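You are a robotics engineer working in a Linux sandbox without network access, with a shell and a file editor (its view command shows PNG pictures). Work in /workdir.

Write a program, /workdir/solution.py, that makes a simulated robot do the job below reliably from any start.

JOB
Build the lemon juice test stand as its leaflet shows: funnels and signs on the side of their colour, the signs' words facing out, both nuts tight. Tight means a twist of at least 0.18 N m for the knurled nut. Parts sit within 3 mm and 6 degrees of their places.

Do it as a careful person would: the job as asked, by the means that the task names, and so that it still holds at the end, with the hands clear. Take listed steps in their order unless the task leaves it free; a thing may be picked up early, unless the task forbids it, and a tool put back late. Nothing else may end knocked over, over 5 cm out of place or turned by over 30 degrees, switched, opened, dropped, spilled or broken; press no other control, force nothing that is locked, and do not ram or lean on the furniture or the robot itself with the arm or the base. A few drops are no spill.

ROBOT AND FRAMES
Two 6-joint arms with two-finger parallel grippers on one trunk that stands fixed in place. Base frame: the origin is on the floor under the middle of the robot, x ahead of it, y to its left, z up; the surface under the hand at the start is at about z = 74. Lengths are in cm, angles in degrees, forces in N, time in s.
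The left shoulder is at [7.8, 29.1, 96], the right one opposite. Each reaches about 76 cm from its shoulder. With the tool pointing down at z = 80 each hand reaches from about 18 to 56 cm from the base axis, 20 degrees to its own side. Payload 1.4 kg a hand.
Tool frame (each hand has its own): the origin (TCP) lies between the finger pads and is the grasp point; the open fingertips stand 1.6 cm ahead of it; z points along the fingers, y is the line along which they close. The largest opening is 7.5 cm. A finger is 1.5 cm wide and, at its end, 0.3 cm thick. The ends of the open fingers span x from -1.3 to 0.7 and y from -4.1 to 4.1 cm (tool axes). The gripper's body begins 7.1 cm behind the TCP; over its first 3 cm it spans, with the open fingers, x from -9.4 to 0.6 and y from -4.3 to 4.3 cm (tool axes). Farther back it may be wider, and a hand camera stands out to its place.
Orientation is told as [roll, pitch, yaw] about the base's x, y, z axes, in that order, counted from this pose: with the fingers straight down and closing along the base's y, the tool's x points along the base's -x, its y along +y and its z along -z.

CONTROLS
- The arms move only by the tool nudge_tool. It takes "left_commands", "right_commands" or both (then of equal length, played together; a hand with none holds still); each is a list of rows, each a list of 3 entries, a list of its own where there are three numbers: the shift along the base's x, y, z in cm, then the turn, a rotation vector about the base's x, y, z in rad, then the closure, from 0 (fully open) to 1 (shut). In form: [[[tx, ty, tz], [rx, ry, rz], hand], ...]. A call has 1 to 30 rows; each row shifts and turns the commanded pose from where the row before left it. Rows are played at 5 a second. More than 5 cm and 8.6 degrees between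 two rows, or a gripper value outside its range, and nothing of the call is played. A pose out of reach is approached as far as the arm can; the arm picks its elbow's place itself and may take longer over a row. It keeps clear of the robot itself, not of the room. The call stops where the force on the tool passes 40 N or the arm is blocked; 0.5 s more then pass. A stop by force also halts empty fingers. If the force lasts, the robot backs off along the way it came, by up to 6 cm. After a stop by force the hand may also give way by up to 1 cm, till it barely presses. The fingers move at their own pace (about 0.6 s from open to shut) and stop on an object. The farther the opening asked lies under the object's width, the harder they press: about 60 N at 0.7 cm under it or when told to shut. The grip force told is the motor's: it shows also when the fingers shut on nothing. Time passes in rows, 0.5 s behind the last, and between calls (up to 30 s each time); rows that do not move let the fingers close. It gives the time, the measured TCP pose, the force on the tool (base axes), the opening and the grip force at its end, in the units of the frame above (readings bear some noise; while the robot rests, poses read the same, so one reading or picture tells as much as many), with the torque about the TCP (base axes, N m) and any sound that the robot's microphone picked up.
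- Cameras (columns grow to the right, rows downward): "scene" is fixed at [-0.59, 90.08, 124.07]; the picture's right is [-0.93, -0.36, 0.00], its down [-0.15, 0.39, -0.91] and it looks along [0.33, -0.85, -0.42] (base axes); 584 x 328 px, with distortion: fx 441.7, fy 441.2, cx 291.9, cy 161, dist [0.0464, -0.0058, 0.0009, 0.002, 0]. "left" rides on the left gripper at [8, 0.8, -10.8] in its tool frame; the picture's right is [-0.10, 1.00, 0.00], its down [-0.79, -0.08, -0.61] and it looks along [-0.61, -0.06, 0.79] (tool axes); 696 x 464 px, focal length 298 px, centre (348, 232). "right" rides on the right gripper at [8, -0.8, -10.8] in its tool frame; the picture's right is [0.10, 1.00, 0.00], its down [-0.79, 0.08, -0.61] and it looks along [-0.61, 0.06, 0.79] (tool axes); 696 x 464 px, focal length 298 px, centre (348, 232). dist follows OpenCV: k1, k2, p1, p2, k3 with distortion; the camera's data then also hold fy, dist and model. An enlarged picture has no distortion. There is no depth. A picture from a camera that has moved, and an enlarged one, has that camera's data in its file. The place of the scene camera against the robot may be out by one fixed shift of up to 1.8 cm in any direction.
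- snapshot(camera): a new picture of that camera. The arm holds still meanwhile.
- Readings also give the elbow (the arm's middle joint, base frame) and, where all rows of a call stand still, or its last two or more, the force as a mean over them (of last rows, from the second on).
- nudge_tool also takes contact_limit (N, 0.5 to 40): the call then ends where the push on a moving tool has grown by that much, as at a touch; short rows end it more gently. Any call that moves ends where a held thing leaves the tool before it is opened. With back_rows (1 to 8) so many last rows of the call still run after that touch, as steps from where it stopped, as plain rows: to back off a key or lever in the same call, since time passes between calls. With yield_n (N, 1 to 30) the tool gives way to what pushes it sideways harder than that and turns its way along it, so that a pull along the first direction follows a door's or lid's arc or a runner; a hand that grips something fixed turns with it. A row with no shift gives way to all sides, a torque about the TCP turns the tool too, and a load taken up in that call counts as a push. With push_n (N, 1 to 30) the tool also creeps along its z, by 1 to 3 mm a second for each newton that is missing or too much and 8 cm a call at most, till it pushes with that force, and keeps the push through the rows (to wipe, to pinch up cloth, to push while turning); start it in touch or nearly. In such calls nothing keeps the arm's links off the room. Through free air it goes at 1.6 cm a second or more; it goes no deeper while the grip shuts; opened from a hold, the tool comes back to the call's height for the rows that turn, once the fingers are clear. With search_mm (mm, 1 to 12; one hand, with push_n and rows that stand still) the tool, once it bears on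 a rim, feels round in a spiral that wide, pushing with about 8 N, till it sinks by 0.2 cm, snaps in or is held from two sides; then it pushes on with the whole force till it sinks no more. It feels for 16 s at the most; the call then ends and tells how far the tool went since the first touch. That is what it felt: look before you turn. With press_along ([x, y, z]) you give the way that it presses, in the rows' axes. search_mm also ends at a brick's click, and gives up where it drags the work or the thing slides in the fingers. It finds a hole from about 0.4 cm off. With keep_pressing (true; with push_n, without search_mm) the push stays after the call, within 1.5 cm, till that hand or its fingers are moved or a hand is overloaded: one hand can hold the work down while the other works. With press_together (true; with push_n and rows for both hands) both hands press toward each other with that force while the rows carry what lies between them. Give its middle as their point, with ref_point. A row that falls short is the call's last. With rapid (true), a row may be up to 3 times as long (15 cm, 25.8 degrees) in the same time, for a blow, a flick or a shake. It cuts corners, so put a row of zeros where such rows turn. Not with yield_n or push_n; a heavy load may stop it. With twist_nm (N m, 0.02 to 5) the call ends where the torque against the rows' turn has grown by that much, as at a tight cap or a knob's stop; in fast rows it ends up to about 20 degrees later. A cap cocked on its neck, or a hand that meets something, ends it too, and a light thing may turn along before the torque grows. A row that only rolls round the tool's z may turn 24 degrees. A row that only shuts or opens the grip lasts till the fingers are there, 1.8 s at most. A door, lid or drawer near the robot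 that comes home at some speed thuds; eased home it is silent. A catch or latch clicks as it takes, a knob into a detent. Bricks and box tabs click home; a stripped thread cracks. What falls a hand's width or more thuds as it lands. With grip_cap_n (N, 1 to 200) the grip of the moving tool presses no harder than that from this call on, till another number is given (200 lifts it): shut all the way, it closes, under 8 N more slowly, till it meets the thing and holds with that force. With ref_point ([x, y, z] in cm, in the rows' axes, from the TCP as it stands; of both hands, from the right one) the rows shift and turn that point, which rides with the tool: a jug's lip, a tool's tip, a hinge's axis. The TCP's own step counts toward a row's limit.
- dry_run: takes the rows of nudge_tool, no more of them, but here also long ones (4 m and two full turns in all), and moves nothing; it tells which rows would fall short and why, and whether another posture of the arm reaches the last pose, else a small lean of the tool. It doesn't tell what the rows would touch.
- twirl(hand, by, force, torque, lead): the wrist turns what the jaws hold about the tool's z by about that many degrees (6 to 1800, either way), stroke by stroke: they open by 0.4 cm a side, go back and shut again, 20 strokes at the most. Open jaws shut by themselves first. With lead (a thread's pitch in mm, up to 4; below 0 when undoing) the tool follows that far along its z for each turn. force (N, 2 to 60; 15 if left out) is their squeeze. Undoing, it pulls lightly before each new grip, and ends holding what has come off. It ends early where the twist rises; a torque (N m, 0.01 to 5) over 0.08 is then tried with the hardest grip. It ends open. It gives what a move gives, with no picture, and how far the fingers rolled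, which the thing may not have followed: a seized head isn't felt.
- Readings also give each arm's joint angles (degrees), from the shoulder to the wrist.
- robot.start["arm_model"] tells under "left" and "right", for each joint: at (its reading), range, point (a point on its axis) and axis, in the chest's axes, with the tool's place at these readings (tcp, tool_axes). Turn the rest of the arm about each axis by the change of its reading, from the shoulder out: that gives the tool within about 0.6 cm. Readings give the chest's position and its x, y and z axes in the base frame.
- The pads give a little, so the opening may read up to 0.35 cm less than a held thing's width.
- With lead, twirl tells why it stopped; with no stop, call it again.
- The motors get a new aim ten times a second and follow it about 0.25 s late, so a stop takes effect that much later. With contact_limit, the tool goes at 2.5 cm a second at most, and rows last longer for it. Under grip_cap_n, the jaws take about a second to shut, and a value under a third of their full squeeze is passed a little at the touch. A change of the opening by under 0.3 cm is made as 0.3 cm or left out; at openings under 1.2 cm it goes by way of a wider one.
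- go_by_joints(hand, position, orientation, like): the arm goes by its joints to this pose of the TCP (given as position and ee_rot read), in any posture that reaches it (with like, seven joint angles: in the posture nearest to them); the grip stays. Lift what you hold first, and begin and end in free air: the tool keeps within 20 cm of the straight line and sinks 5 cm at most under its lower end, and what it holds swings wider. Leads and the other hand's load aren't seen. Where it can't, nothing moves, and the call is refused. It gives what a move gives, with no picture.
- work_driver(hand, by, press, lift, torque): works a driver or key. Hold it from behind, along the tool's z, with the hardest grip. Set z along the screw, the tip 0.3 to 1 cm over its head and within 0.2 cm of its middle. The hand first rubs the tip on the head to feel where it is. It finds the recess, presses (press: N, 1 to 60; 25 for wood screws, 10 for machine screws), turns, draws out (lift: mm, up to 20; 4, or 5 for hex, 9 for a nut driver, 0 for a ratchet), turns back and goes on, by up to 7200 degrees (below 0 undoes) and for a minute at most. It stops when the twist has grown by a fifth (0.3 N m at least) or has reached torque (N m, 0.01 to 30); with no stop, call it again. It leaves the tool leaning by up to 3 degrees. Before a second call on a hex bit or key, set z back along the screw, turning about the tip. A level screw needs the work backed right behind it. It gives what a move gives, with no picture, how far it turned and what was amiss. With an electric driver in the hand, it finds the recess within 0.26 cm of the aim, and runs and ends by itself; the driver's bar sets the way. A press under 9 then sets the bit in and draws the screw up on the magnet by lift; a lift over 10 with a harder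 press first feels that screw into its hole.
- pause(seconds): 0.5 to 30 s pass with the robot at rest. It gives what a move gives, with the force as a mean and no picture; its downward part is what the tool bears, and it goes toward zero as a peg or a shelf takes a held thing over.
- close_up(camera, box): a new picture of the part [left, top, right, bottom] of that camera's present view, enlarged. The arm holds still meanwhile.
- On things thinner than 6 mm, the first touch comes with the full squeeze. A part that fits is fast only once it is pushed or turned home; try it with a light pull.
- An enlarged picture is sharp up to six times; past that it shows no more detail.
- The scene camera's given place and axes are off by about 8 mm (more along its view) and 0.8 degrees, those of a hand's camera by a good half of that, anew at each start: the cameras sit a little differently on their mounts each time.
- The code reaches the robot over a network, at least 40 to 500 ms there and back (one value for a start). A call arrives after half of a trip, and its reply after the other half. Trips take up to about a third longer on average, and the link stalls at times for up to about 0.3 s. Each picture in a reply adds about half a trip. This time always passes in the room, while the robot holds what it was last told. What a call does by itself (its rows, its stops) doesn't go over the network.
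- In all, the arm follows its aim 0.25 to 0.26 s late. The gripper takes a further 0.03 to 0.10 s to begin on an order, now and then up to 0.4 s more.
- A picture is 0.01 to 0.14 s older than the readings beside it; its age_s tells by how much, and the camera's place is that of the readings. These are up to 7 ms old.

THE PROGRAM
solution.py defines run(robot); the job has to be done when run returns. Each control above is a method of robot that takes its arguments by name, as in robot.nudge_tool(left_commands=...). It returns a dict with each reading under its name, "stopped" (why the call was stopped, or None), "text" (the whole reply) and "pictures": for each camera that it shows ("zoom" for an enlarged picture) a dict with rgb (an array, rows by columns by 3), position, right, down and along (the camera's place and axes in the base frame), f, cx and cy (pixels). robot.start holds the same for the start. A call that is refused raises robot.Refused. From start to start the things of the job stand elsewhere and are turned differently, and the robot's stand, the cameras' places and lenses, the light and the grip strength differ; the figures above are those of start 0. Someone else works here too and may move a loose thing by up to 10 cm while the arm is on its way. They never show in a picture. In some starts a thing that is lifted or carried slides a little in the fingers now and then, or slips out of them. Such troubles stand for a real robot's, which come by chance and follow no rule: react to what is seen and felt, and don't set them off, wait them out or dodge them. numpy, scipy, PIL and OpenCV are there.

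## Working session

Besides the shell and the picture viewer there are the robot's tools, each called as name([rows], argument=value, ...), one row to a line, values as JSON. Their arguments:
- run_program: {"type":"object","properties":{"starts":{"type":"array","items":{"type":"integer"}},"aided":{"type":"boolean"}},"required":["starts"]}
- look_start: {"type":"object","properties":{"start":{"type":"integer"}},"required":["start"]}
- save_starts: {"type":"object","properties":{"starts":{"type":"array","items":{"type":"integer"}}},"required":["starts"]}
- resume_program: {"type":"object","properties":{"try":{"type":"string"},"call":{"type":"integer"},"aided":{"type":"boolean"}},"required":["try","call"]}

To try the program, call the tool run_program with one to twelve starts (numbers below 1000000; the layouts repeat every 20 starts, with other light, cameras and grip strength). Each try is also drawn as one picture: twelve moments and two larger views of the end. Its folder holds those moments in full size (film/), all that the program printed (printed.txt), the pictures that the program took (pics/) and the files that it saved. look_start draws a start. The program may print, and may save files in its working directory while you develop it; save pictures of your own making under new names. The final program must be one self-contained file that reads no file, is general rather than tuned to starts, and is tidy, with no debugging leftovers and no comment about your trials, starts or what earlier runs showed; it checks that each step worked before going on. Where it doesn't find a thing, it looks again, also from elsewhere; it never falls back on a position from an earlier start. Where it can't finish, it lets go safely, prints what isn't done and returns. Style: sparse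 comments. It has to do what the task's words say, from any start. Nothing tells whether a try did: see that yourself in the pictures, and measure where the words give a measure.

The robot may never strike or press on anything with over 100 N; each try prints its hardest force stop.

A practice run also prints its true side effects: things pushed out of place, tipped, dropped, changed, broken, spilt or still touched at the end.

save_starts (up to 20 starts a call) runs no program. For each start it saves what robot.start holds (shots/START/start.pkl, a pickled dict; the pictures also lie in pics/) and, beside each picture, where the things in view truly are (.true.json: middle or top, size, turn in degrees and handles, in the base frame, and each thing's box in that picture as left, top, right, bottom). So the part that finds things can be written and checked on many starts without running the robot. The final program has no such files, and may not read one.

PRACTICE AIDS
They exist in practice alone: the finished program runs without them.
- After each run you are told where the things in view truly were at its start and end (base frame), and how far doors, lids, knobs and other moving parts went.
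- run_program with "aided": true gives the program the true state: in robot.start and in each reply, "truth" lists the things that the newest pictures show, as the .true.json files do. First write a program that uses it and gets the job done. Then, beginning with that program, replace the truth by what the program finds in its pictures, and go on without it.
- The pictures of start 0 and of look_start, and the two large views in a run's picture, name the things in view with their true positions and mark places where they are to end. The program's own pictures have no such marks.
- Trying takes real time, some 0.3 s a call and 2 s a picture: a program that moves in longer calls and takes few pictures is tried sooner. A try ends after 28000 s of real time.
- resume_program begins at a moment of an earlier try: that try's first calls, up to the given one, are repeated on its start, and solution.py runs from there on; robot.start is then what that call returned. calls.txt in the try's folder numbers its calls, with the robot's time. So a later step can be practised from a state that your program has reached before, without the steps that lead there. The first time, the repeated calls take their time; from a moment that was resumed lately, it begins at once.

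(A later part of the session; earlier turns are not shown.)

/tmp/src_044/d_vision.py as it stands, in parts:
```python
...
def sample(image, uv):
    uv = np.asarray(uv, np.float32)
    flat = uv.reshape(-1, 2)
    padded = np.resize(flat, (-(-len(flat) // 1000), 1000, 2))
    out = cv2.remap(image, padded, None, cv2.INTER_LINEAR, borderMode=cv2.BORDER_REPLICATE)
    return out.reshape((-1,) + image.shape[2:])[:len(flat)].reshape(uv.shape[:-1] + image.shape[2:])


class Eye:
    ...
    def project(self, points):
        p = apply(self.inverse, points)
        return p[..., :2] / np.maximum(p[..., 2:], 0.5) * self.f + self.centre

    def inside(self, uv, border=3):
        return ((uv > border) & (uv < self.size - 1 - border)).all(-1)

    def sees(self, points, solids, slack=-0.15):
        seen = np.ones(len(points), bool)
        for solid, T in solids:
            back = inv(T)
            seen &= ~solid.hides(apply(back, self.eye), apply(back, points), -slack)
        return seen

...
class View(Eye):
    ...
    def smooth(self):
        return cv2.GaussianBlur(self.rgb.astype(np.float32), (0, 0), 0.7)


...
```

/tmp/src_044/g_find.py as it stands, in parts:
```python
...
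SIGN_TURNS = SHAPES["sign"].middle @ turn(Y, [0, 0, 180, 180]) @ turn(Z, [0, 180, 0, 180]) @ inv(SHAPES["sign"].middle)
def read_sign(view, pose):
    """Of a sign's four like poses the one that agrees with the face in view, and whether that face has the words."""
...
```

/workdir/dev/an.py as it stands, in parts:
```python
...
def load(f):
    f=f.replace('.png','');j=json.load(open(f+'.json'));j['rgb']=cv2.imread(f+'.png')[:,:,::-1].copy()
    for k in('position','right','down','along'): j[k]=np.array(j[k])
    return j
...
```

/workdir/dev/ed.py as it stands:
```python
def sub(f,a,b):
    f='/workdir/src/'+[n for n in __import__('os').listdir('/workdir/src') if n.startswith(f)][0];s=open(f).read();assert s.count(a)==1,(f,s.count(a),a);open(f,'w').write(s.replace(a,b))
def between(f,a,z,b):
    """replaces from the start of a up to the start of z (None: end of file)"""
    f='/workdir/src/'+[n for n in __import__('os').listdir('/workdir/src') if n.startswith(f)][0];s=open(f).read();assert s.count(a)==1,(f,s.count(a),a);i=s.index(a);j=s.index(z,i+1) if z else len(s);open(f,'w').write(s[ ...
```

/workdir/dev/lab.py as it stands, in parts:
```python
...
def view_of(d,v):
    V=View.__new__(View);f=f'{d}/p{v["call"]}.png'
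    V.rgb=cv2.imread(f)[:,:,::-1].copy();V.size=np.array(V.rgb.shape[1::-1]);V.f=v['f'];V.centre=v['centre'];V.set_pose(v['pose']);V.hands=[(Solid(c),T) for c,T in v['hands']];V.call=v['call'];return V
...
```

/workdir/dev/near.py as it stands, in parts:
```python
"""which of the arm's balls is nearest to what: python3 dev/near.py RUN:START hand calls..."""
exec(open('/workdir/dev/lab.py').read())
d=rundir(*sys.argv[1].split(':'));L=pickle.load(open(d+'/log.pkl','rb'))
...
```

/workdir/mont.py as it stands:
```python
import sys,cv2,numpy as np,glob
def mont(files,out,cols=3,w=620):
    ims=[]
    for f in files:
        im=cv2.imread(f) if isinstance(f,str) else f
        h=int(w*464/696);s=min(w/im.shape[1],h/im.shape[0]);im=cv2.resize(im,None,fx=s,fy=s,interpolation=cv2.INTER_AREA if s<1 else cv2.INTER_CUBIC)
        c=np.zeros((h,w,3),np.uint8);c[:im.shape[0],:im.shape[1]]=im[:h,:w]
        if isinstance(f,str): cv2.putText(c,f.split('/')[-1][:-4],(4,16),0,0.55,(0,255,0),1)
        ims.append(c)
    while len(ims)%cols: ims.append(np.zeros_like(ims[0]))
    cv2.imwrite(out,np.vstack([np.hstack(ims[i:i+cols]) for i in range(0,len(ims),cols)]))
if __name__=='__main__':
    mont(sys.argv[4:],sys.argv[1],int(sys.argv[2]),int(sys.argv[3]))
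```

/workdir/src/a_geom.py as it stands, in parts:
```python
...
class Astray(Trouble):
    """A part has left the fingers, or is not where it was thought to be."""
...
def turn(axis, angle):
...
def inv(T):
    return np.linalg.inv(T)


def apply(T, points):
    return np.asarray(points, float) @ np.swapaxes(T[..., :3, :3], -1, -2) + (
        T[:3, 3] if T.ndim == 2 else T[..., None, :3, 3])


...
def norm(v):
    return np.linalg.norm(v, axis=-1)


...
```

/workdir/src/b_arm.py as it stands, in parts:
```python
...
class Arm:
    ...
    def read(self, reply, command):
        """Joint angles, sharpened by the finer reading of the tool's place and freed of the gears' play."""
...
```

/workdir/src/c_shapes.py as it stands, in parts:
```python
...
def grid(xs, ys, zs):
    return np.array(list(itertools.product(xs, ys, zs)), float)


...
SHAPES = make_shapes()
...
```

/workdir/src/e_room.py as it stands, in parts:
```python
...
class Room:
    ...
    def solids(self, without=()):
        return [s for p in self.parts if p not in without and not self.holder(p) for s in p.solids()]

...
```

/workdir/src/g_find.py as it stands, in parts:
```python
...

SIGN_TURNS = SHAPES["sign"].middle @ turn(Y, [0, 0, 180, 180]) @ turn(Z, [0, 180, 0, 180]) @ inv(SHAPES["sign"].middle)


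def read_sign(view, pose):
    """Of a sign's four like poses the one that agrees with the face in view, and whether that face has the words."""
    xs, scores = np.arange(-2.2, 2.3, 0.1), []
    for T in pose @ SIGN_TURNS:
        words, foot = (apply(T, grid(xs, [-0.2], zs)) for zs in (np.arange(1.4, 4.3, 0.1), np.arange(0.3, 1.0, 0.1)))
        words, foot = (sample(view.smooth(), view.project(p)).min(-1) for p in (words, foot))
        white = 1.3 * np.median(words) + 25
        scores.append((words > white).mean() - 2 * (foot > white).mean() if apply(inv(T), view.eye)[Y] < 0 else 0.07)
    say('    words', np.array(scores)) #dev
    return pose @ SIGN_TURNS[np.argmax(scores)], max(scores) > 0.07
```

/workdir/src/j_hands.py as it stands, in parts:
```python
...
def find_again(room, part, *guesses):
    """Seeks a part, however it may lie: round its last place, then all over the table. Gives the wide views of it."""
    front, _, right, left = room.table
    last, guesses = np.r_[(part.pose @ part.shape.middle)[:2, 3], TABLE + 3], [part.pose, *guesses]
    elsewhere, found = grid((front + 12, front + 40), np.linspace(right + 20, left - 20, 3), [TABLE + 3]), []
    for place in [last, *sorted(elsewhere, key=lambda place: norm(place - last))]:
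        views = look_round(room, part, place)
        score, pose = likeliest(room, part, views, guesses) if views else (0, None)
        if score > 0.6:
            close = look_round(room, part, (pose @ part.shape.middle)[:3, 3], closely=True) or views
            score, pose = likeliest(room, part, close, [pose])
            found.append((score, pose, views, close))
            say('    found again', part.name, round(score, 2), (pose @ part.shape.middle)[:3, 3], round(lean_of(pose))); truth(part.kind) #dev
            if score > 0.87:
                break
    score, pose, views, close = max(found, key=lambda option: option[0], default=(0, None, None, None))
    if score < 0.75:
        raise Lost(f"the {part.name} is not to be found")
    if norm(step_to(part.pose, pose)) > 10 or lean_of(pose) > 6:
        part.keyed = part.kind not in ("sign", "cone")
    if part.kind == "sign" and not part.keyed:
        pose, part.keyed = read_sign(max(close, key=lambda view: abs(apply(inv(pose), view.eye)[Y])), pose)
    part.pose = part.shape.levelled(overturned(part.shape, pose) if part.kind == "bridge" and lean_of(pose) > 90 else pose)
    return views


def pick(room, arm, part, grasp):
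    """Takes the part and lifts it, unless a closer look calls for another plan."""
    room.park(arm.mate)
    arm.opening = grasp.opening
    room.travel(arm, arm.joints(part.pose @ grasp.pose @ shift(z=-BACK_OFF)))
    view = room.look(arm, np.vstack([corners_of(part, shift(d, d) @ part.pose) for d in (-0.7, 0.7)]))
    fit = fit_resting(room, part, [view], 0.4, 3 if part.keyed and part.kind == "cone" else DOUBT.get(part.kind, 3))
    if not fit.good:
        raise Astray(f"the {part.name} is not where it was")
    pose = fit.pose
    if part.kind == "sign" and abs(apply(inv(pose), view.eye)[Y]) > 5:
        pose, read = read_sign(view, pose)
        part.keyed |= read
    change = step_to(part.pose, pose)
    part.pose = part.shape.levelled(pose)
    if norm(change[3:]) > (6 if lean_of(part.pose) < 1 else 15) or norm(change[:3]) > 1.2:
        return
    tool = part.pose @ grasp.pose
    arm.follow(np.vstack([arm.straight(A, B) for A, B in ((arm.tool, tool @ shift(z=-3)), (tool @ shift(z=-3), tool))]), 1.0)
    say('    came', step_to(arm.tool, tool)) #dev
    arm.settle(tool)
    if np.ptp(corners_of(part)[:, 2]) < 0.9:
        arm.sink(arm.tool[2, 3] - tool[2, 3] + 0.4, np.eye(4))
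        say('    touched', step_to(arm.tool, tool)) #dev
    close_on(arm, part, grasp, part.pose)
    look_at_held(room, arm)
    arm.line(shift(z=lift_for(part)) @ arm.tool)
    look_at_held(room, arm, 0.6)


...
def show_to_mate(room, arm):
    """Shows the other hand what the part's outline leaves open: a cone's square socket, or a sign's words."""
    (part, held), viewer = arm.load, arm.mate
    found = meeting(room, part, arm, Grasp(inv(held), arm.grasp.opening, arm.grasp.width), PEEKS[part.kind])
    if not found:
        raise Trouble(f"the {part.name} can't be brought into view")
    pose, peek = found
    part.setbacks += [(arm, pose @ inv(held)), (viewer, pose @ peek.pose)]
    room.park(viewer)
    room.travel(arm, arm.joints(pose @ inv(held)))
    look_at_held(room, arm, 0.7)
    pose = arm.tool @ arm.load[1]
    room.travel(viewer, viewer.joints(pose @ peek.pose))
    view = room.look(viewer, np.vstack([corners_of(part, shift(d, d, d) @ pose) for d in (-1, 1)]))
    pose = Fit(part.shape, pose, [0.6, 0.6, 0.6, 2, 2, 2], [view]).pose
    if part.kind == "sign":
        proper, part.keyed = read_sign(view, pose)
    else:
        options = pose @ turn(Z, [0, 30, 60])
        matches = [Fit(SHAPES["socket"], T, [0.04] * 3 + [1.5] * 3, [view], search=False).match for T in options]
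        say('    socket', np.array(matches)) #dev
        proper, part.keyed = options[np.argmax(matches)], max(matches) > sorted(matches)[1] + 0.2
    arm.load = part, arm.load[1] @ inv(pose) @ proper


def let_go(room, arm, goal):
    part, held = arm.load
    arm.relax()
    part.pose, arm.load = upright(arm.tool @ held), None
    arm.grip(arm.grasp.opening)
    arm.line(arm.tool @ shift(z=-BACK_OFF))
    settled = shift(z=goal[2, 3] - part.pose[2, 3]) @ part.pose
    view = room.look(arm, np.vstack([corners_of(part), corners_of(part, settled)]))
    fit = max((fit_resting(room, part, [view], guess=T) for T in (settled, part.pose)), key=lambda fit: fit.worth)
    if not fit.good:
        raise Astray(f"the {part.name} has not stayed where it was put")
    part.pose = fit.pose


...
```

View /workdir/v/a.png

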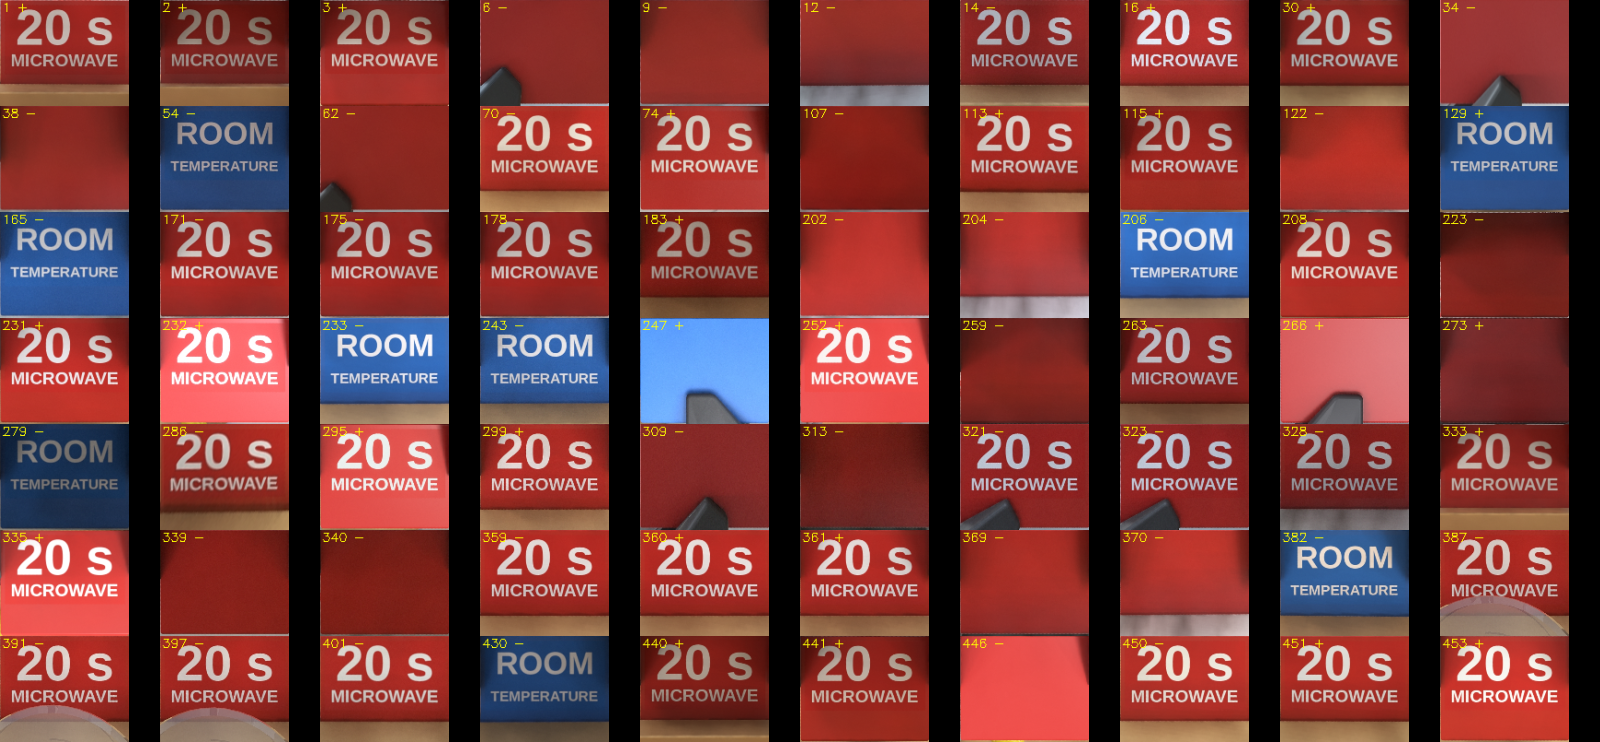

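```bash
cd /workdir && cat > /tmp/e.py <<'EOF'
exec(open('/workdir/dev/ed.py').read())
between('g_','def read_sign(',None,'''def read_sign(view, pose):
    """Of a sign's four like poses the one that agrees with the face in view, and whether that face has the words."""
    image, scores = view.smooth().min(-1), []

    def strokes(T, low, high):
        points = apply(T, grid(np.arange(-2.0, 2.01, 0.05), [-0.2], np.linspace(low, high, 6)))
        rows = sample(image, view.project(points)).reshape(-1, 6)
        return np.median(np.abs(rows - ndimage.gaussian_filter1d(rows, 6, axis=0))) / (rows.mean() + 25)

    for T in pose @ SIGN_TURNS:
        scores.append(strokes(T, 3.1, 3.8) - strokes(T, 0.8, 1.5) if apply(inv(T), view.eye)[Y] < 0 else LEGIBLE)
    say('    words', np.array(scores).round(3).tolist()) #dev
    return pose @ SIGN_TURNS[np.argmax(scores)], max(scores) > LEGIBLE
''')
sub('g_','SIGN_TURNS = SHAPES','LEGIBLE = 0.03\nSIGN_TURNS = SHAPES')
EOF
python3 /tmp/e.py; cat > /tmp/w2.py <<'EOF'
exec(open('/workdir/dev/lab.py').read())
data=pickle.load(open('/tmp/signs.pkl','rb'));S=[]
def say(*a): S.append(a[1])
for d,F in data:
    V=view_of(d,F['views'][-1]);read_sign(V,F['pose'])
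S=np.array(S);S[S==LEGIBLE]=np.nan;m=np.nanmax(S,1);o=np.argsort(m)
np.set_printoptions(precision=3);print(m[o])
print('upside down',[(i,S[i]) for i in range(len(S)) if np.nanargmax(S[i])>1 and m[i]>.02])
k=np.searchsorted(m[o],.03);ims=[]
for i in o[k-10:k+20]:
    d,F=data[i];V=view_of(d,F['views'][-1]);T=F['pose'];s=np.sign(apply(inv(T),V.eye)[1])
    xs,zs=np.arange(-2.8,2.8,.04)*-s,np.arange(4.6,0,-.04)
    P=np.stack(np.broadcast_arrays(xs[None,:],s*.2,zs[:,None]),-1)
    im=sample(V.rgb,V.project(apply(T,P.reshape(-1,3))).reshape(len(zs),len(xs),2))[:,:,::-1].copy()
    cv2.putText(im,f'{i} {m[i]:.3f}',(2,110),0,.45,(0,255,255),1);ims.append(im)
mont(ims,'v/a.png',10,160)
EOF
python3 /tmp/w2.py
```

```text
[-0.     0.     0.    -0.     0.    -0.    -0.    -0.     0.    -0.     0.    -0.    -0.    -0.     0.    -0.     0.    -0.     0.     0.     0.    -0.     0.     0.     0.    -0.     0.     0.
  0.     0.     0.     0.001  0.001  0.001  0.001  0.001  0.001  0.001  0.001  0.001  0.001  0.001  0.001  0.001  0.001  0.001  0.001  0.001  0.001  0.001  0.001  0.001  0.001  0.001  0.001  0.001
  0.001  0.001  0.001  0.001  0.001  0.001  0.001  0.001  0.001  0.001  0.001  0.001  0.001  0.001  0.001  0.001  0.001  0.001  0.001  0.001  0.001  0.001  0.001  0.001  0.001  0.001  0.001  0.001
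  0.002  0.002  0.002  0.002  0.002  0.002  0.002  0.002  0.002  0.002  0.002  0.002  0.002  0.002  0.002  0.002  0.002  0.002  0.002  0.002  0.002  0.002  0.002  0.002  0.002  0.002  0.003  0.003
  0.003  0.003  0.003  0.003  0.003  0.003  0.003  0.003  0.004  0.004  0.004  0.004  0.004  0.004  0.004  0.004  0.005  0.005  0.005  0.005  0.006  0.006  0.006  0.006  0.006  0.006  0.006  0.006
  0.006  0.006  0.006  0.007  0.007  0.008  0.008  0.008  0.008  0.008  0.009  0.009  0.009  0.009  0.009  0.009  0.009  0.01   0.011  0.012  0.013  0.013  0.013  0.014  0.014  0.015  0.015  0.015
  0.015  0.016  0.016  0.017  0.018  0.018  0.018  0.018  0.018  0.018  0.019  0.019  0.019  0.019  0.02   0.023  0.023  0.024  0.134  0.135  0.136  0.136  0.137  0.138  0.143  0.144  0.205  0.245
  0.247  0.277  0.289  0.301  0.305  0.311  0.313  0.317  0.317  0.318  0.319  0.319  0.322  0.322  0.324  0.325  0.326  0.329  0.331  0.331  0.331  0.337  0.338  0.343  0.345  0.346  0.347  0.348
  0.351  0.351  0.353  0.354  0.356  0.356  0.356  0.356  0.357  0.357  0.357  0.357  0.358  0.359  0.36   0.361  0.363  0.364  0.364  0.364  0.365  0.367  0.367  0.368  0.368  0.368  0.368  0.371
  0.372  0.372  0.373  0.373  0.374  0.374  0.374  0.374  0.374  0.374  0.374  0.375  0.375  0.375  0.376  0.376  0.377  0.377  0.377  0.377  0.379  0.379  0.379  0.38   0.38   0.381  0.382  0.383
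  0.383  0.384  0.384  0.384  0.384  0.385  0.386  0.387  0.387  0.387  0.387  0.388  0.388  0.389  0.389  0.39   0.391  0.391  0.391  0.391  0.391  0.391  0.391  0.392  0.392  0.393  0.395  0.395
  0.395  0.397  0.397  0.397  0.397  0.398  0.398  0.398  0.398  0.399  0.399  0.399  0.399  0.399  0.4    0.4    0.401  0.401  0.401  0.401  0.403  0.403  0.403  0.404  0.404  0.404  0.404  0.405
  0.406  0.407  0.408  0.408  0.408  0.408  0.408  0.409  0.41   0.41   0.41   0.41   0.411  0.411  0.411  0.411  0.412  0.412  0.412  0.412  0.413  0.413  0.414  0.414  0.414  0.414  0.414  0.415
  0.415  0.415  0.415  0.416  0.416  0.416  0.416  0.417  0.417  0.417  0.418  0.418  0.418  0.418  0.418  0.419  0.419  0.42   0.42   0.42   0.42   0.421  0.421  0.422  0.423  0.423  0.423  0.423
  0.424  0.424  0.425  0.426  0.427  0.428  0.428  0.428  0.428  0.428  0.429  0.429  0.43   0.43   0.43   0.43   0.43   0.431  0.431  0.431  0.431  0.431  0.432  0.432  0.432  0.432  0.432  0.432
  0.432  0.432  0.432  0.433  0.433  0.433  0.434  0.435  0.435  0.435  0.436  0.436  0.437  0.438  0.438  0.438  0.439  0.439  0.439  0.44   0.44   0.44   0.441  0.441  0.441  0.441  0.441  0.441
  0.441  0.442  0.442  0.444  0.445  0.445  0.446  0.447  0.449  0.45   0.45   0.45   0.45   0.451  0.452  0.452]
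upside down [(19, array([-0.023,    nan,  0.023,    nan])), (75, array([-0.023,    nan,  0.023,    nan])), (220, array([-0.024,    nan,  0.024,    nan]))]
```

View /workdir/v/a.png

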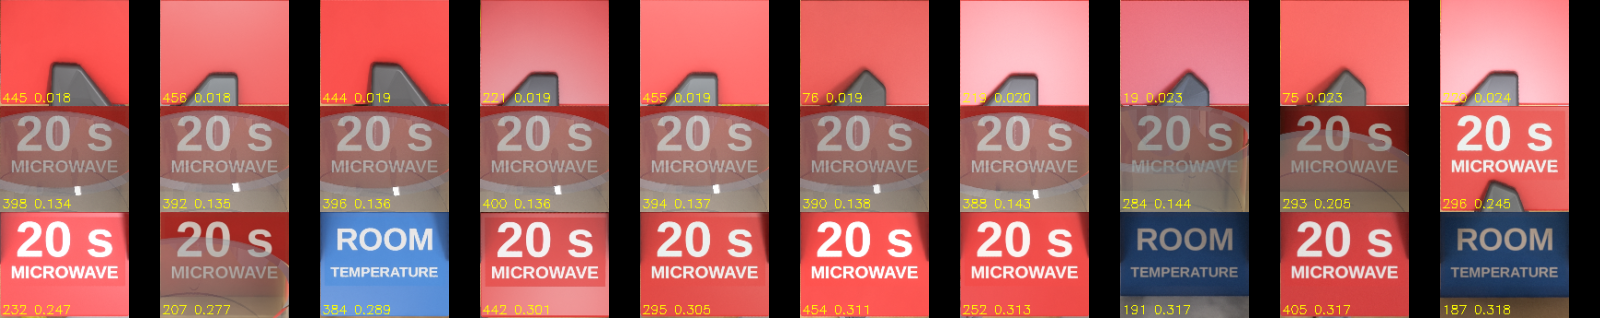

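```bash
cd /workdir && cat > /tmp/e.py <<'EOF'
exec(open('/workdir/dev/ed.py').read())
between('g_','LEGIBLE = 0.03',None,'''LEGIBLE = 0.07
SIGN_TURNS = SHAPES["sign"].middle @ turn(Y, [0, 0, 180, 180]) @ turn(Z, [0, 180, 0, 180]) @ inv(SHAPES["sign"].middle)


def read_sign(room, view, pose):
    """Of a sign's four like poses the one that agrees with the face in view, and whether that face has the words."""
    image, eye = view.smooth().min(-1), apply(inv(pose), view.eye)

    def line(T, low, high):
        return apply(T, grid(np.arange(-2.0, 2.01, 0.05), [-0.2], np.linspace(low, high, 6)))

    def strokes(points):
        rows = sample(image, view.project(points)).reshape(-1, 6)
        return np.median(np.abs(rows - ndimage.gaussian_filter1d(rows, 6, axis=0))) / (rows.mean() + 25)

    opaque, words = room.solids([p for p in room.parts if p.kind in ("sign", "glass")]) + view.hands, line(pose, 3.1, 3.8)
    if abs(eye[Y]) < 0.3 * norm(eye) or (view.inside(view.project(words)) & view.sees(words, opaque)).mean() < 0.7:
        return pose, False
    scores = [strokes(line(T, 3.1, 3.8)) - strokes(line(T, 0.8, 1.5)) if apply(inv(T), view.eye)[Y] < 0 else LEGIBLE
              for T in pose @ SIGN_TURNS]
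    say('    words', np.array(scores).round(3).tolist()) #dev
    return pose @ SIGN_TURNS[np.argmax(scores)], max(scores) > LEGIBLE


''')
sub('j_','pose, part.keyed = read_sign(max(close','pose, part.keyed = read_sign(room, max(close')
sub('j_','''    if part.kind == "sign" and abs(apply(inv(pose), view.eye)[Y]) > 5:
        pose, read = read_sign(view, pose)''','''    if part.kind == "sign":
        pose, read = read_sign(room, view, pose)''')
sub('j_','read_sign(view, pose)','read_sign(room, view, pose)')
sub('j_','''        raise Astray(f"the {part.name} has not stayed where it was put")
    part.pose = fit.pose
''','''        raise Astray(f"the {part.name} has not stayed where it was put")
    part.pose = read_sign(room, view, fit.pose)[0] if part.kind == "sign" else fit.pose
''')
EOF
python3 /tmp/e.py; grep -n "read_sign" src/*.py; awk '/CK .* bridge0/,0' runs/048_start103/say.txt | grep -av "like\|base \|   see \|trim" | cut -c1-200 | head -120
```

```text
src/g_find.py:251:def read_sign(room, view, pose):
src/j_hands.py:135:        pose, part.keyed = read_sign(room, max(close, key=lambda view: abs(apply(inv(pose), view.eye)[Y])), pose)
src/j_hands.py:151:        pose, read = read_sign(room, view, pose)
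src/j_hands.py:214:        proper, part.keyed = read_sign(room, view, pose)
src/j_hands.py:234:    part.pose = read_sign(room, view, fit.pose)[0] if part.kind == "sign" else fit.pose
CK 397 bridge0 725.3 553 63
725.3 398 nut [('pick', 'left', 7, [46.55, 26.97])), ('table', 'left', 7, [40.5,  5.5])), ('pick', 'right', 35, [40.5,  5.5])), ('seat', 'right', 35, [ 62.46, -15.34]))]
    came [-0.12  0.05 -0.07  0.01  0.43  0.37]
    width 2.47
    held nut 0.89 0.74 67 [-0.02  0.03  0.06  0.12  0.86 -0.09] 
    held nut 0.9 0.8 67 [-0.01 -0.    0.02  0.04 -0.02 -0.01] 
757.2 409 nut [('table', 'left', 8, [40.5,  5.5])), ('pick', 'right', 35, [40.5,  5.5])), ('seat', 'right', 35, [ 62.46, -15.34]))]
    held nut 0.89 0.76 67 [-0.01 -0.    0.01  0.01 -0.06 -0.  ] 
    set [ 0.12 -0.07 -0.06 -0.12 -0.17  0.05]
771.8 417 nut [('pick', 'right', 35, [40.63,  5.47])), ('seat', 'right', 35, [ 62.46, -15.34]))]
    came [-0.22 -0.25 -0.19 -0.44  0.32  0.04]
    sank [ 0.01 -0.15  0.    0.05 -0.13 -0.07]
    width 2.36
    held nut 0.92 0.87 76 [ 0.   -0.02 -0.02 -0.01 -0.32  0.11] 
    held nut 0.93 0.89 76 [ 0.   -0.   -0.   -0.01  0.02  0.01] 
815.1 431 nut [('seat', 'right', 35, [ 62.46, -15.34]))]
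    held nut 0.94 0.89 76 [-0.    0.    0.   -0.06 -0.02  0.04] 
    came [-0.16 -0.05  0.46 -0.56  0.69  0.42]
    held nut 0.94 0.95 76 [ 0. -0. -0. -0.  0.  0.] 
    probe 0.4 [ 0.02 -0.01  0.01 -0.24  1.02 -0.85]
    down [ 0.03 -0.02 -0.01 -0.26  1.08 -0.88]
    held nut 0.94 0.93 76 [-0.   -0.    0.   -0.   -0.25  0.  ] 
    seen [-0.   -0.04  0.   -0.17  0.9  -1.04] 0.0
    result [-0.12 -0.04  0.04  0.02  0.04 13.96] True
   gap 0.65913545701857
   off [ 0.13 -0.17 -0.13  0.22  0.15  0.04] 61.0
   stroke 89 2.36 [0.04, -0.04, 0.14]
   off [-0.15 -0.18 -0.27  0.07  0.66 -0.01] 60.0
   stroke 89 2.36 [0.02, 0.01, 0.15]
   off [-0.13 -0.08 -0.13  0.04  0.7  -0.01] 61.0
   stroke 90 2.36 [0.03, -0.08, 0.11]
   gap 0.536042846757843
   off [-0.03 -0.16 -0.21  0.09  0.78  0.01] 60.0
   stroke 90 2.38 [0.03, -0.07, 0.14]
   off [-0.16 -0.19 -0.06  0.23  0.5   0.13] 59.0
   stroke 90 2.36 [0.06, 0.0, 0.09]
   off [-0.08 -0.06 -0.04 -0.02  0.68  0.08] 60.0
   stroke 89 2.36 [0.0, -0.07, 0.11]
   gap 0.480468208493113
   off [-0.11 -0.11 -0.13 -0.01  0.69  0.19] 61.0
   stroke 90 2.36 [0.05, 0.01, 0.12]
   off [ 0.05 -0.11 -0.16  0.09  0.7  -0.16] 61.0
   stroke 89 2.36 [0.03, -0.04, 0.1]
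   off [ 0.05 -0.11 -0.21  0.06  0.71 -0.08] 62.0
   stroke 89 2.36 [0.06, 0.0, 0.12]
   gap 0.41497596418796545
   off [ 0.06 -0.15 -0.16  0.05  0.69  0.16] 62.0
   stroke 89 2.36 [0.06, -0.09, 0.12]
   off [ 0.13 -0.14 -0.03  0.07  0.63  0.18] 63.0
   stroke 89 2.36 [0.05, -0.02, 0.15]
   off [ 0.18 -0.12 -0.12 -0.05  0.61  0.04] 63.0
   stroke 89 2.36 [0.07, 0.01, 0.12]
   gap 0.320402873585968
   off [ 0.18 -0.14 -0.17  0.12  0.76 -0.11] 62.0
   stroke 89 2.36 [0.08, -0.04, 0.13]
   off [ 0.15 -0.07 -0.18  0.18  0.69 -0.13] 62.0
   stroke 89 2.36 [0.09, 0.01, 0.11]
   off [ 0.2  -0.14 -0.18  0.24  0.46  0.03] 62.0
    sank [-0.18 -0.06 -0.94  0.89  2.51  0.31]
    sank [-0.22 -0.04 -0.95  0.89  2.65  0.34]
   stroke 90 2.36 [0.02, -0.02, 0.12]
   gap 0.25184751887025525
   off [ 0.17 -0.13 -0.11  0.19  0.64  0.23] 63.0
   stroke 89 2.36 [0.05, 0.0, 0.15]
   off [ 0.27 -0.05 -0.15  0.26  0.58 -0.03] 63.0
    sank [-0.36 -0.02 -1.41  0.64  3.95  0.24]
    sank [-0.33 -0.06 -1.33  0.64  3.92  0.17]
   MISSED 0.0
   off [ 0.43 -0.12 -0.05  0.15  0.09 -0.2 ] 63.0
    sank [-0.07  0.02 -1.29  0.69  2.68  0.34]
    sank [-0.01  0.02 -1.03  0.66  2.44  0.26]
   stroke 90 2.36 [0.04, -0.03, 0.11]
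   off [ 0.42 -0.3   0.12  0.19  0.22 -0.16] 63.0
    sank [-0.07 -0.06 -1.41  1.33  3.38  0.38]
    sank [ 0.   -0.05 -1.3   1.35  3.21  0.4 ]
   stroke 90 2.36 [0.06, -0.07, 0.12]
   gap 0.16121515450382728
   off [ 0.38 -0.28  0.09  0.19  0.41 -0.14] 63.0
    sank [-0.09 -0.16 -1.55  1.19  3.5   0.31]
    sank [ 0.06 -0.13 -0.78  1.23  2.64  0.27]
   stroke 89 2.36 [-0.01, -0.05, 0.12]
   off [ 0.36 -0.25  0.09  0.12  0.23  0.05] 63.0
    sank [-0.23  0.   -1.47  1.15  3.32  0.64]
    sank [-0.06  0.03 -0.17  1.27  1.94  0.7 ]
   stroke 89 2.35 [0.03, 0.08, 0.12]
   off [ 0.38 -0.24  0.06  0.08  0.43 -0.05] 63.0
    sank [-0.04 -0.01 -1.24  1.07  3.39  0.4 ]
    sank [-0.01 -0.07 -1.04  1.08  3.23  0.34]
   MISSED 0.71
   off [ 0.48 -0.21  0.3  -0.   -0.43 -0.28] 63.0
    sank [-0.18 -0.05 -1.57  0.92  2.94  0.46]
    sank [-0.05 -0.   -0.63  0.99  1.95  0.46]
   stroke 90 2.33 [-0.02, 0.01, 0.12]
   gap 0.10237791651841233
   off [ 0.38 -0.35  0.34  0.12 -0.31 -0.25] 62.0
    sank [ 0.1  -0.11 -1.04  1.25  1.97  0.31]
    sank [ 0.18 -0.07 -0.43  1.29  1.38  0.29]
   stroke 89 2.33 [-0.07, -0.04, 0.17]
   off [ 0.38 -0.26  0.39  0.09 -0.13 -0.05] 63.0
    sank [-0.06 -0.04 -1.05  1.11  2.24  0.53]
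    sank [ 0.66 -0.11  0.37  1.32  0.27  0.37]
   stroke 89 2.36 [0.16, -0.01, 0.13]
   off [ 0.49 -0.31  0.35  0.16 -0.4  -0.29] 63.0
    sank [ 0.05 -0.1  -0.93  1.24  2.29  0.26]
    sank [ 0.12 -0.13 -0.56  1.26  1.93  0.22]
   stroke 89 2.33 [-0.02, 0.01, 0.14]
   gap 0.01308864741193927
   off [ 0.34 -0.24  0.24  0.1  -0.07 -0.22] 62.0
    sank [-0.23 -0.01 -1.3   1.35  2.82  0.4 ]
    sank [0.15 0.01 0.03 1.47 1.28 0.41]
   stroke 89 2.43 [0.13, -0.03, 0.43]
   off [ 0.43 -0.36  0.18  0.16 -0.43 -0.19] 62.0
    sank [-0.29 -0.07 -1.22  1.94  2.71  0.76]
    sank [-0.19 -0.01 -0.18  1.98  1.69  0.74]
   stroke 89 2.4 [0.05, -0.09, 0.43]
   off [ 0.43 -0.36  0.21  0.22 -0.53  0.09] 62.0
    sank [-0.06 -0.09 -1.07  2.05  2.23  0.27]
    sank [ 0.01 -0.14 -0.56  2.02  1.77  0.19]
   stroke 89 2.4 [0.13, -0.11, 0.47]
   gap 0.0007631190982436697
```

```bash
cd /workdir && cat /tmp/p7.py; awk '/CK .* bridge0/,0' runs/048_start103/say.txt | grep -av "like\|base \|   see " | cut -c1-200 | sed -n '135,200p'; sed -n '520,545p' runs/048_start103/calls.txt | tr '\n' ';'
```

```text
exec(open('/workdir/dev/lab.py').read())
d=rundir(*sys.argv[1].split(':'));L=pickle.load(open(d+'/log.pkl','rb'));a,b=map(int,sys.argv[2:4])
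n=max(k for k in (int(f.split('ck_')[1][:4]) for f in glob.glob(d+'/ck_*')) if k<=a);room=ck(d,n);arm=[x for x in room.arms if x.name==sys.argv[4]][0]
print(arm.bias,arm.gain)
cmd=None
for c in range(n,b):
    name,kw,r=L[c]
    if 'left_joint angles' not in r: continue
    if cmd is None: cmd=forward(arm.side,arm.command)
    else:
        for t,ro,_ in kw.get(arm.name+'_commands',[]): cmd=moved(cmd,np.r_[t,np.degrees(ro)])
    arm.read(r,inverse(arm.side,cmd))
    if r['stopped'] or name=='go_by_joints': cmd=arm.pose_read()
    if c>=a: print(c,{k:(len(v) if 'commands' in k else v) for k,v in kw.items()},arm.tool[:3,3],arm.q.round(1),(arm.command-arm.q).round(1),arm.width)
     trim 3 [ 0.1  -0.06  0.38  2.17  0.8   0.22]
    sank [-0.06 -0.09 -1.07  2.05  2.23  0.27]
    sank [ 0.01 -0.14 -0.56  2.02  1.77  0.19]
   stroke 89 2.4 [0.13, -0.11, 0.47]
   gap 0.0007631190982436697
   off [ 0.26 -0.34  0.27  0.09 -0.37 -0.11] 62.0
     trim 3 [ 0.09 -0.05  0.36  2.02  0.23  0.67]
    sank [-0.01 -0.03 -1.53  1.77  2.05  0.75]
    sank [ 0.11  0.02 -0.63  1.85  1.15  0.73]
   STOP 727 stopped in row 7 (right hand): the held thing left the tool; the commanded pose is now the measured one
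   RESET []
   stroke 18 0.87 [-0.04, 0.02, 0.01]
    TROUBLE the nut is not on its stud
    found again nut 1.05 [ 62.34 -15.43  88.36] 0
CK 748 nut1 1452.0 976 107
    TROUBLE the nut is out of reach
    found again nut 0.99 [ 62.34 -15.46  88.36] 0
CK 762 nut1 1487.2 989 110
    TROUBLE the nut is out of reach
    found again nut 1.22 [ 62.36 -15.42  88.35] 0
CK 776 nut1 1521.7 1003 112
    TROUBLE the nut is out of reach
    found again nut 0.94 [ 62.34 -15.45  88.37] 0
CK 790 nut1 1557.0 1016 115
    TROUBLE the nut is out of reach
    found again nut 0.92 [ 62.38 -15.47  88.32] 0
CK 804 nut1 1592.3 1029 117
    TROUBLE the nut is out of reach
    found again nut 1.06 [ 62.31 -15.43  88.35] 0
CK 818 nut1 1627.3 1041 119
    TROUBLE the nut is out of reach
    found again nut 1.15 [ 62.4  -15.4   88.38] 0
CK 832 nut1 1662.1 1061 122
    TROUBLE the nut is out of reach
    found again nut 1.05 [ 62.36 -15.5   88.3 ] 0
CK 846 nut1 1697.6 1073 125
    TROUBLE the nut is out of reach
    found again nut 0.92 [ 62.35 -15.44  88.29] 0
CK 860 nut1 1733.5 1087 128
    TROUBLE the nut is out of reach
    found again nut 0.97 [ 62.34 -15.48  88.33] 0
CK 874 nut1 1768.7 1101 130
    TROUBLE the nut is out of reach
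    found again nut 0.99 [ 62.37 -15.44  88.33] 0
CK 888 nut1 1803.8 1116 133
    TROUBLE the nut is out of reach
    found again nut 0.99 [ 62.35 -15.47  88.33] 0
CK 902 nut1 1839.8 1129 136
    TROUBLE the nut is out of reach
    found again nut 1.1 [ 62.31 -15.43  88.36] 0
CK 916 nut1 1876.3 1143 140
    TROUBLE the nut is out of reach
    found again nut 1.07 [ 62.34 -15.47  88.33] 0
CK 930 nut1 1912.0 1157 143
    TROUBLE the nut is out of reach
    found again nut 1.06 [ 62.33 -15.41  88.46] 0
CK 944 nut1 1947.5 1170 145
    TROUBLE the nut is out of reach
    found again nut 1.07 [ 62.31 -15.46  88.36] 0
CK 958 nut1 1983.9 1184 148
    TROUBLE the nut is out of reach
    found again nut 1.08 [ 62.35 -15.49  88.33] 0
CK 972 nut1 2019.4 1197 152
    TROUBLE the nut is out of reach
    found again nut 1.05 [ 62.3  -15.48  88.38] 0
CK 986 nut1 2055.0 1211 155
520 1013.0 s nudge_tool;521 1013.9 s nudge_tool;522 1014.9 s nudge_tool;523 1019.0 s nudge_tool;524 1021.8 s nudge_tool;525 1027.4 s nudge_tool;526 1028.3 s nudge_tool;527 1029.4 s nudge_tool;528 1033.4 s nudge_tool;529 1033.5 s snapshot;530 1033.7 s close_up;531 1037.0 s nudge_tool;532 1043.0 s nudge_tool;533 1043.8 s nudge_tool;534 1044.8 s nudge_tool;535 1048.9 s nudge_tool;536 1051.7 s nudge_tool;537 1058.5 s nudge_tool;538 1059.4 s nudge_tool;539 1060.4 s nudge_tool;540 1064.5 s nudge_tool;541 1065.3 s nudge_tool;542 1066.5 s nudge_tool;543 1067.8 s nudge_tool;544 1069.2 s nudge_tool;545 1070.8 s nudge_tool;
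```

```bash
cd /workdir && python3 /tmp/p7.py 48:103 455 470 right | cut -c1-220; echo; python3 /tmp/p7.py 48:103 536 580 right | cut -c1-220; echo;  python3 /tmp/p7.py 48:103 705 735 right | cut -c1-220
```

```text
[ 0.    0.04  0.4  -0.4  -0.18  0.03] [0.97 1.06 1.33 1.02 0.96 1.13]
457 {'right_commands': 8} [nan nan nan] [  7.    nan   nan   nan -36.7 -46. ] [ 17.2   nan   nan   nan -11.6  23.8] 5.37
460 {'right_commands': 1, 'grip_cap_n': 15} [nan nan nan] [  6.8   nan   nan   nan -37.1 -46. ] [ 17.3   nan   nan   nan -11.3  23.8] 2.36
461 {'right_commands': 17, 'twist_nm': 0.2} [nan nan nan] [23.7  nan  nan  nan 35.  39.5] [ 16.4   nan   nan   nan  20.4 -33.5] 2.36
462 {'right_commands': 1} [nan nan nan] [23.7  nan  nan  nan 35.2 39.8] [ 16.3   nan   nan   nan  18.7 -35.3] 2.36
463 {'right_commands': 1} [nan nan nan] [23.8  nan  nan  nan 35.2 39.8] [ 16.3   nan   nan   nan  18.7 -35.3] 5.37
464 {'right_commands': 17} [nan nan nan] [  6.9   nan   nan   nan -36.8 -46.1] [ 17.1   nan   nan   nan -12.2  22.5] 5.37
465 {'right_commands': 1} [nan nan nan] [  7.    nan   nan   nan -37.  -46.2] [ 17.3   nan   nan   nan -10.3  21.6] 5.37
466 {'right_commands': 3} [nan nan nan] [  7.    nan   nan   nan -35.8 -46.2] [ 17.3   nan   nan   nan -11.3  21.7] 5.37
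467 {'right_commands': 3} [nan nan nan] [  7.    nan   nan   nan -35.9 -46.3] [ 17.4   nan   nan   nan -11.3  21.8] 5.37
468 {'right_commands': 1, 'grip_cap_n': 15} [nan nan nan] [  7.    nan   nan   nan -35.9 -46.2] [ 17.3   nan   nan   nan -11.3  21.8] 2.36
469 {'right_commands': 17, 'twist_nm': 0.2} [nan nan nan] [23.9  nan  nan  nan 35.5 39.3] [ 16.3   nan   nan   nan  19.9 -33.3] 2.36

[ 0.    0.04  0.4  -0.4  -0.18  0.03] [0.97 1.06 1.33 1.02 0.96 1.13]
536 {'right_commands': 1, 'grip_cap_n': 15} [nan nan nan] [  6.9   nan   nan   nan -37.1 -46.6] [ 17.1   nan   nan   nan -11.9  23.1] 2.36
537 {'right_commands': 17, 'twist_nm': 0.2} [nan nan nan] [24.   nan  nan  nan 35.6 39.5] [ 16.1   nan   nan   nan  20.3 -35. ] 2.36
538 {'right_commands': 1} [nan nan nan] [24.   nan  nan  nan 35.7 39.7] [ 16.2   nan   nan   nan  18.5 -36.2] 2.36
539 {'right_commands': 1} [nan nan nan] [24.2  nan  nan  nan 35.7 39.7] [ 16.    nan   nan   nan  18.5 -36.2] 5.36
540 {'right_commands': 17} [nan nan nan] [  7.    nan   nan   nan -36.6 -46. ] [ 17.    nan   nan   nan -12.4  22.5] 5.36
541 {'right_commands': 1} [nan nan nan] [  7.1   nan   nan   nan -36.8 -46.1] [ 17.3   nan   nan   nan -10.4  21.4] 5.36
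542 {'right_commands': 3} [nan nan nan] [  7.1   nan   nan   nan -35.7 -46.1] [ 17.3   nan   nan   nan -11.3  21.1] 5.36
543 {'right_commands': 3} [nan nan nan] [  7.1   nan   nan   nan -35.7 -46. ] [ 17.2   nan   nan   nan -11.2  20.3] 5.36
544 {'right_commands': 3} [nan nan nan] [  7.2   nan   nan   nan -35.7 -46.1] [ 17.2   nan   nan   nan -11.2  20.4] 5.36
545 {'right_commands': 5} [nan nan nan] [  7.2   nan   nan   nan -35.7 -46. ] [ 17.2   nan   nan   nan -11.   19.3] 5.36
546 {'right_commands': 5} [nan nan nan] [  7.1   nan   nan   nan -35.7 -46.1] [ 17.2   nan   nan   nan -11.4  21.2] 5.36
547 {'right_commands': 1, 'grip_cap_n': 15} [nan nan nan] [  7.2   nan   nan   nan -35.8 -46.1] [ 17.2   nan   nan   nan -11.3  21.2] 2.36
548 {'right_commands': 17, 'twist_nm': 0.2} [nan nan nan] [23.9  nan  nan  nan 36.  39.4] [ 16.2   nan   nan   nan  19.9 -34.8] 2.36
549 {'right_commands': 1} [nan nan nan] [24.   nan  nan  nan 36.2 39.7] [ 16.1   nan   nan   nan  18.4 -36.8] 2.36
550 {'right_commands': 1} [nan nan nan] [24.2  nan  nan  nan 36.2 39.7] [ 15.9   nan   nan   nan  18.4 -36.8] 5.36
551 {'right_commands': 17} [nan nan nan] [  7.    nan   nan   nan -36.6 -45.9] [ 17.1   nan   nan   nan -12.4  22.3] 5.36
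554 {'right_commands': 1, 'grip_cap_n': 15} [nan nan nan] [  7.    nan   nan   nan -36.9 -46.7] [ 17.1   nan   nan   nan -12.1  23.1] 2.36
555 {'right_commands': 17, 'twist_nm': 0.2} [nan nan nan] [23.9  nan  nan  nan 35.6 39.5] [ 16.1   nan   nan   nan  20.4 -34.9] 2.36
556 {'right_commands': 1} [nan nan nan] [24.   nan  nan  nan 35.9 39.8] [ 16.2   nan   nan   nan  18.4 -36.2] 2.36
557 {'right_commands': 1} [nan nan nan] [24.   nan  nan  nan 35.9 39.7] [ 16.1   nan   nan   nan  18.4 -36.2] 5.36
558 {'right_commands': 17} [nan nan nan] [  6.9   nan   nan   nan -36.7 -46.3] [ 17.1   nan   nan   nan -12.3  22.7] 5.36
559 {'right_commands': 1} [nan nan nan] [  7.    nan   nan   nan -36.9 -46.3] [ 17.4   nan   nan   nan -10.4  21.4] 5.36
560 {'right_commands': 3} [nan nan nan] [  7.1   nan   nan   nan -36.  -46.3] [ 17.2   nan   nan   nan -11.1  21.1] 5.36
561 {'right_commands': 3} [nan nan nan] [  7.    nan   nan   nan -35.9 -46.2] [ 17.3   nan   nan   nan -10.7  20.4] 5.36
562 {'right_commands': 3} [nan nan nan] [  7.    nan   nan   nan -35.9 -46.2] [ 17.2   nan   nan   nan -10.6  19.6] 5.36
563 {'right_commands': 3} [nan nan nan] [  7.    nan   nan   nan -35.9 -46.2] [ 17.1   nan   nan   nan -10.6  19.3] 5.36
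564 {'right_commands': 5} [nan nan nan] [  7.    nan   nan   nan -35.9 -46.1] [ 17.2   nan   nan   nan -10.4  18.2] 5.36
565 {'right_commands': 5} [nan nan nan] [  7.1   nan   nan   nan -35.9 -46.2] [ 17.1   nan   nan   nan -10.7  20.1] 5.36
566 {'right_commands': 1, 'grip_cap_n': 15} [nan nan nan] [  7.    nan   nan   nan -35.9 -46.2] [ 17.1   nan   nan   nan -10.7  20.1] 0.0
567 {'right_commands': 1} [nan nan nan] [  7.    nan   nan   nan -35.9 -46.2] [ 17.1   nan   nan   nan -10.7  20.1] 5.41
568 {'right_commands': 8} [nan nan nan] [  7.1   nan   nan   nan -35.9 -46.1] [ 17.3   nan   nan   nan -10.5  18.1] 5.41
569 {'right_commands': 5} [nan nan nan] [  6.9   nan   nan   nan -37.  -46.2] [ 17.3   nan   nan   nan -10.9  25.3] 5.41
572 {'right_commands': 8} [nan nan nan] [  7.    nan   nan   nan -36.9 -46.2] [ 17.3   nan   nan   nan -11.6  24.1] 5.41
573 {'right_commands': 1} [nan nan nan] [  7.1   nan   nan   nan -36.9 -46.1] [ 17.3   nan   nan   nan -10.5  21.7] 5.41
574 {'right_commands': 3} [nan nan nan] [  7.1   nan   nan   nan -35.9 -46.1] [ 17.3   nan   nan   nan -11.2  21. ] 5.41
575 {'right_commands': 5} [nan nan nan] [  7.1   nan   nan   nan -35.9 -46. ] [ 17.4   nan   nan   nan -11.   19.8] 5.41
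576 {'right_commands': 5} [nan nan nan] [  7.    nan   nan   nan -36.  -46.2] [ 17.3   nan   nan   nan -11.3  21.9] 5.41
577 {'right_commands': 1, 'grip_cap_n': 15} [nan nan nan] [  7.    nan   nan   nan -36.  -46.1] [ 17.4   nan   nan   nan -11.3  21.8] 2.36
578 {'right_commands': 17, 'twist_nm': 0.2} [nan nan nan] [24.   nan  nan  nan 36.4 39.5] [ 16.1   nan   nan   nan  19.5 -34.8] 2.36
579 {'right_commands': 1} [nan nan nan] [24.1  nan  nan  nan 36.6 39.7] [ 16.1   nan   nan   nan  18.2 -37.1] 2.36

[ 0.    0.04  0.4  -0.4  -0.18  0.03] [0.97 1.06 1.33 1.02 0.96 1.13]
705 {'right_commands': 1} [nan nan nan] [  7.4   nan   nan   nan -36.7 -45.8] [ 17.1   nan   nan   nan -10.4  21.9] 5.39
706 {'right_commands': 3} [nan nan nan] [  7.4   nan   nan   nan -35.4 -45.8] [ 17.1   nan   nan   nan -11.5  21.6] 5.39
707 {'right_commands': 3} [nan nan nan] [  7.4   nan   nan   nan -34.6 -45.7] [ 17.1   nan   nan   nan -11.4  20.5] 5.39
708 {'right_commands': 3} [nan nan nan] [  7.4   nan   nan   nan -34.6 -45.7] [ 17.    nan   nan   nan -11.3  20.1] 5.39
709 {'right_commands': 3} [nan nan nan] [  7.5   nan   nan   nan -34.6 -46.5] [ 16.9   nan   nan   nan -11.7  20.1] 5.39
710 {'right_commands': 5} [nan nan nan] [  7.5   nan   nan   nan -34.6 -46.4] [ 16.9   nan   nan   nan -11.5  18.7] 5.39
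711 {'right_commands': 5} [nan nan nan] [  7.5   nan   nan   nan -34.6 -46.6] [ 16.8   nan   nan   nan -11.9  21. ] 5.39
712 {'right_commands': 1, 'grip_cap_n': 28} [nan nan nan] [  7.5   nan   nan   nan -34.7 -46.5] [ 16.8   nan   nan   nan -11.7  20.9] 2.43
713 {'right_commands': 25, 'twist_nm': 0.2} [nan nan nan] [23.8  nan  nan  nan 35.6 38.6] [ 16.3   nan   nan   nan  20.2 -33.8] 2.4
714 {'right_commands': 1} [nan nan nan] [23.8  nan  nan  nan 35.8 38.8] [ 16.2   nan   nan   nan  18.  -35.8] 2.4
715 {'right_commands': 1} [nan nan nan] [24.5  nan  nan  nan 35.8 38.8] [ 15.6   nan   nan   nan  18.  -35.8] 5.39
716 {'right_commands': 17} [nan nan nan] [  7.1   nan   nan   nan -36.8 -45.9] [ 16.9   nan   nan   nan -12.3  22.8] 5.39
719 {'right_commands': 1} [nan nan nan] [  7.3   nan   nan   nan -37.1 -46.2] [ 17.2   nan   nan   nan -10.3  22.2] 5.39
720 {'right_commands': 3} [nan nan nan] [  7.4   nan   nan   nan -36.  -46.1] [ 17.    nan   nan   nan -11.3  22.2] 5.39
721 {'right_commands': 3} [nan nan nan] [  7.5   nan   nan   nan -35.5 -46.1] [ 17.    nan   nan   nan -11.   21.2] 5.39
722 {'right_commands': 3} [nan nan nan] [  7.4   nan   nan   nan -35.  -46. ] [ 17.    nan   nan   nan -11.1  20.7] 5.39
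723 {'right_commands': 3} [nan nan nan] [  7.4   nan   nan   nan -34.6 -46. ] [ 16.9   nan   nan   nan -11.3  20.4] 5.39
724 {'right_commands': 5} [nan nan nan] [  7.4   nan   nan   nan -34.6 -45.9] [ 17.  nan  nan  nan -11.  19.] 5.39
725 {'right_commands': 5} [nan nan nan] [  7.4   nan   nan   nan -34.6 -46. ] [ 17.    nan   nan   nan -11.4  21.1] 5.39
726 {'right_commands': 1, 'grip_cap_n': 28} [nan nan nan] [  7.4   nan   nan   nan -34.7 -46.1] [ 17.    nan   nan   nan -11.4  21.2] 2.4
727 {'right_commands': 25, 'twist_nm': 0.2} [nan nan nan] [ 10.6   nan   nan   nan -28.8 -27. ] [29.5  nan  nan  nan 84.6 31.9] 0.88
728 {'hand': 'right', 'position': [61.71, -14.24, 91.02], 'orientation': [-5.0, -50.8, 48.8]} [ 61.54 -15.21  90.55] [ 10.7  40.1  77.8  15.6 -24.  -25.2] [ 0.1  0.1 -0.1  0.1 -0.  -0. ] 0.87
729 {'hand': 'left', 'position': [28.9, 37.74, 105.2], 'orientation': [2.4, -11.9, -1.0]} [ 61.52 -15.14  90.55] [ 10.8  40.1  77.8  15.6 -24.  -25.2] [-0.   0.1 -0.1  0.1 -0.  -0. ] 0.87
730 {'right_commands': 1} [ 61.53 -15.22  90.56] [ 10.7  40.1  77.9  15.5 -24.  -25.2] [ 0.4 -0.  -0.3  0.1 -0.2 -0.1] 0.87
731 {'right_commands': 1} [ 61.28 -14.43  90.57] [ 11.4  40.1  77.8  15.6 -24.6 -25.2] [-0.2 -0.1 -0.3  0.1  0.4 -0.1] 5.41
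732 {'right_commands': 7} [ 61.65 -15.26  90.47] [  7.5  49.5  59.7  35.3 -39.8 -44.1] [-1.1  2.7 -0.6  0.1  0.7 -1.9] 5.41
```

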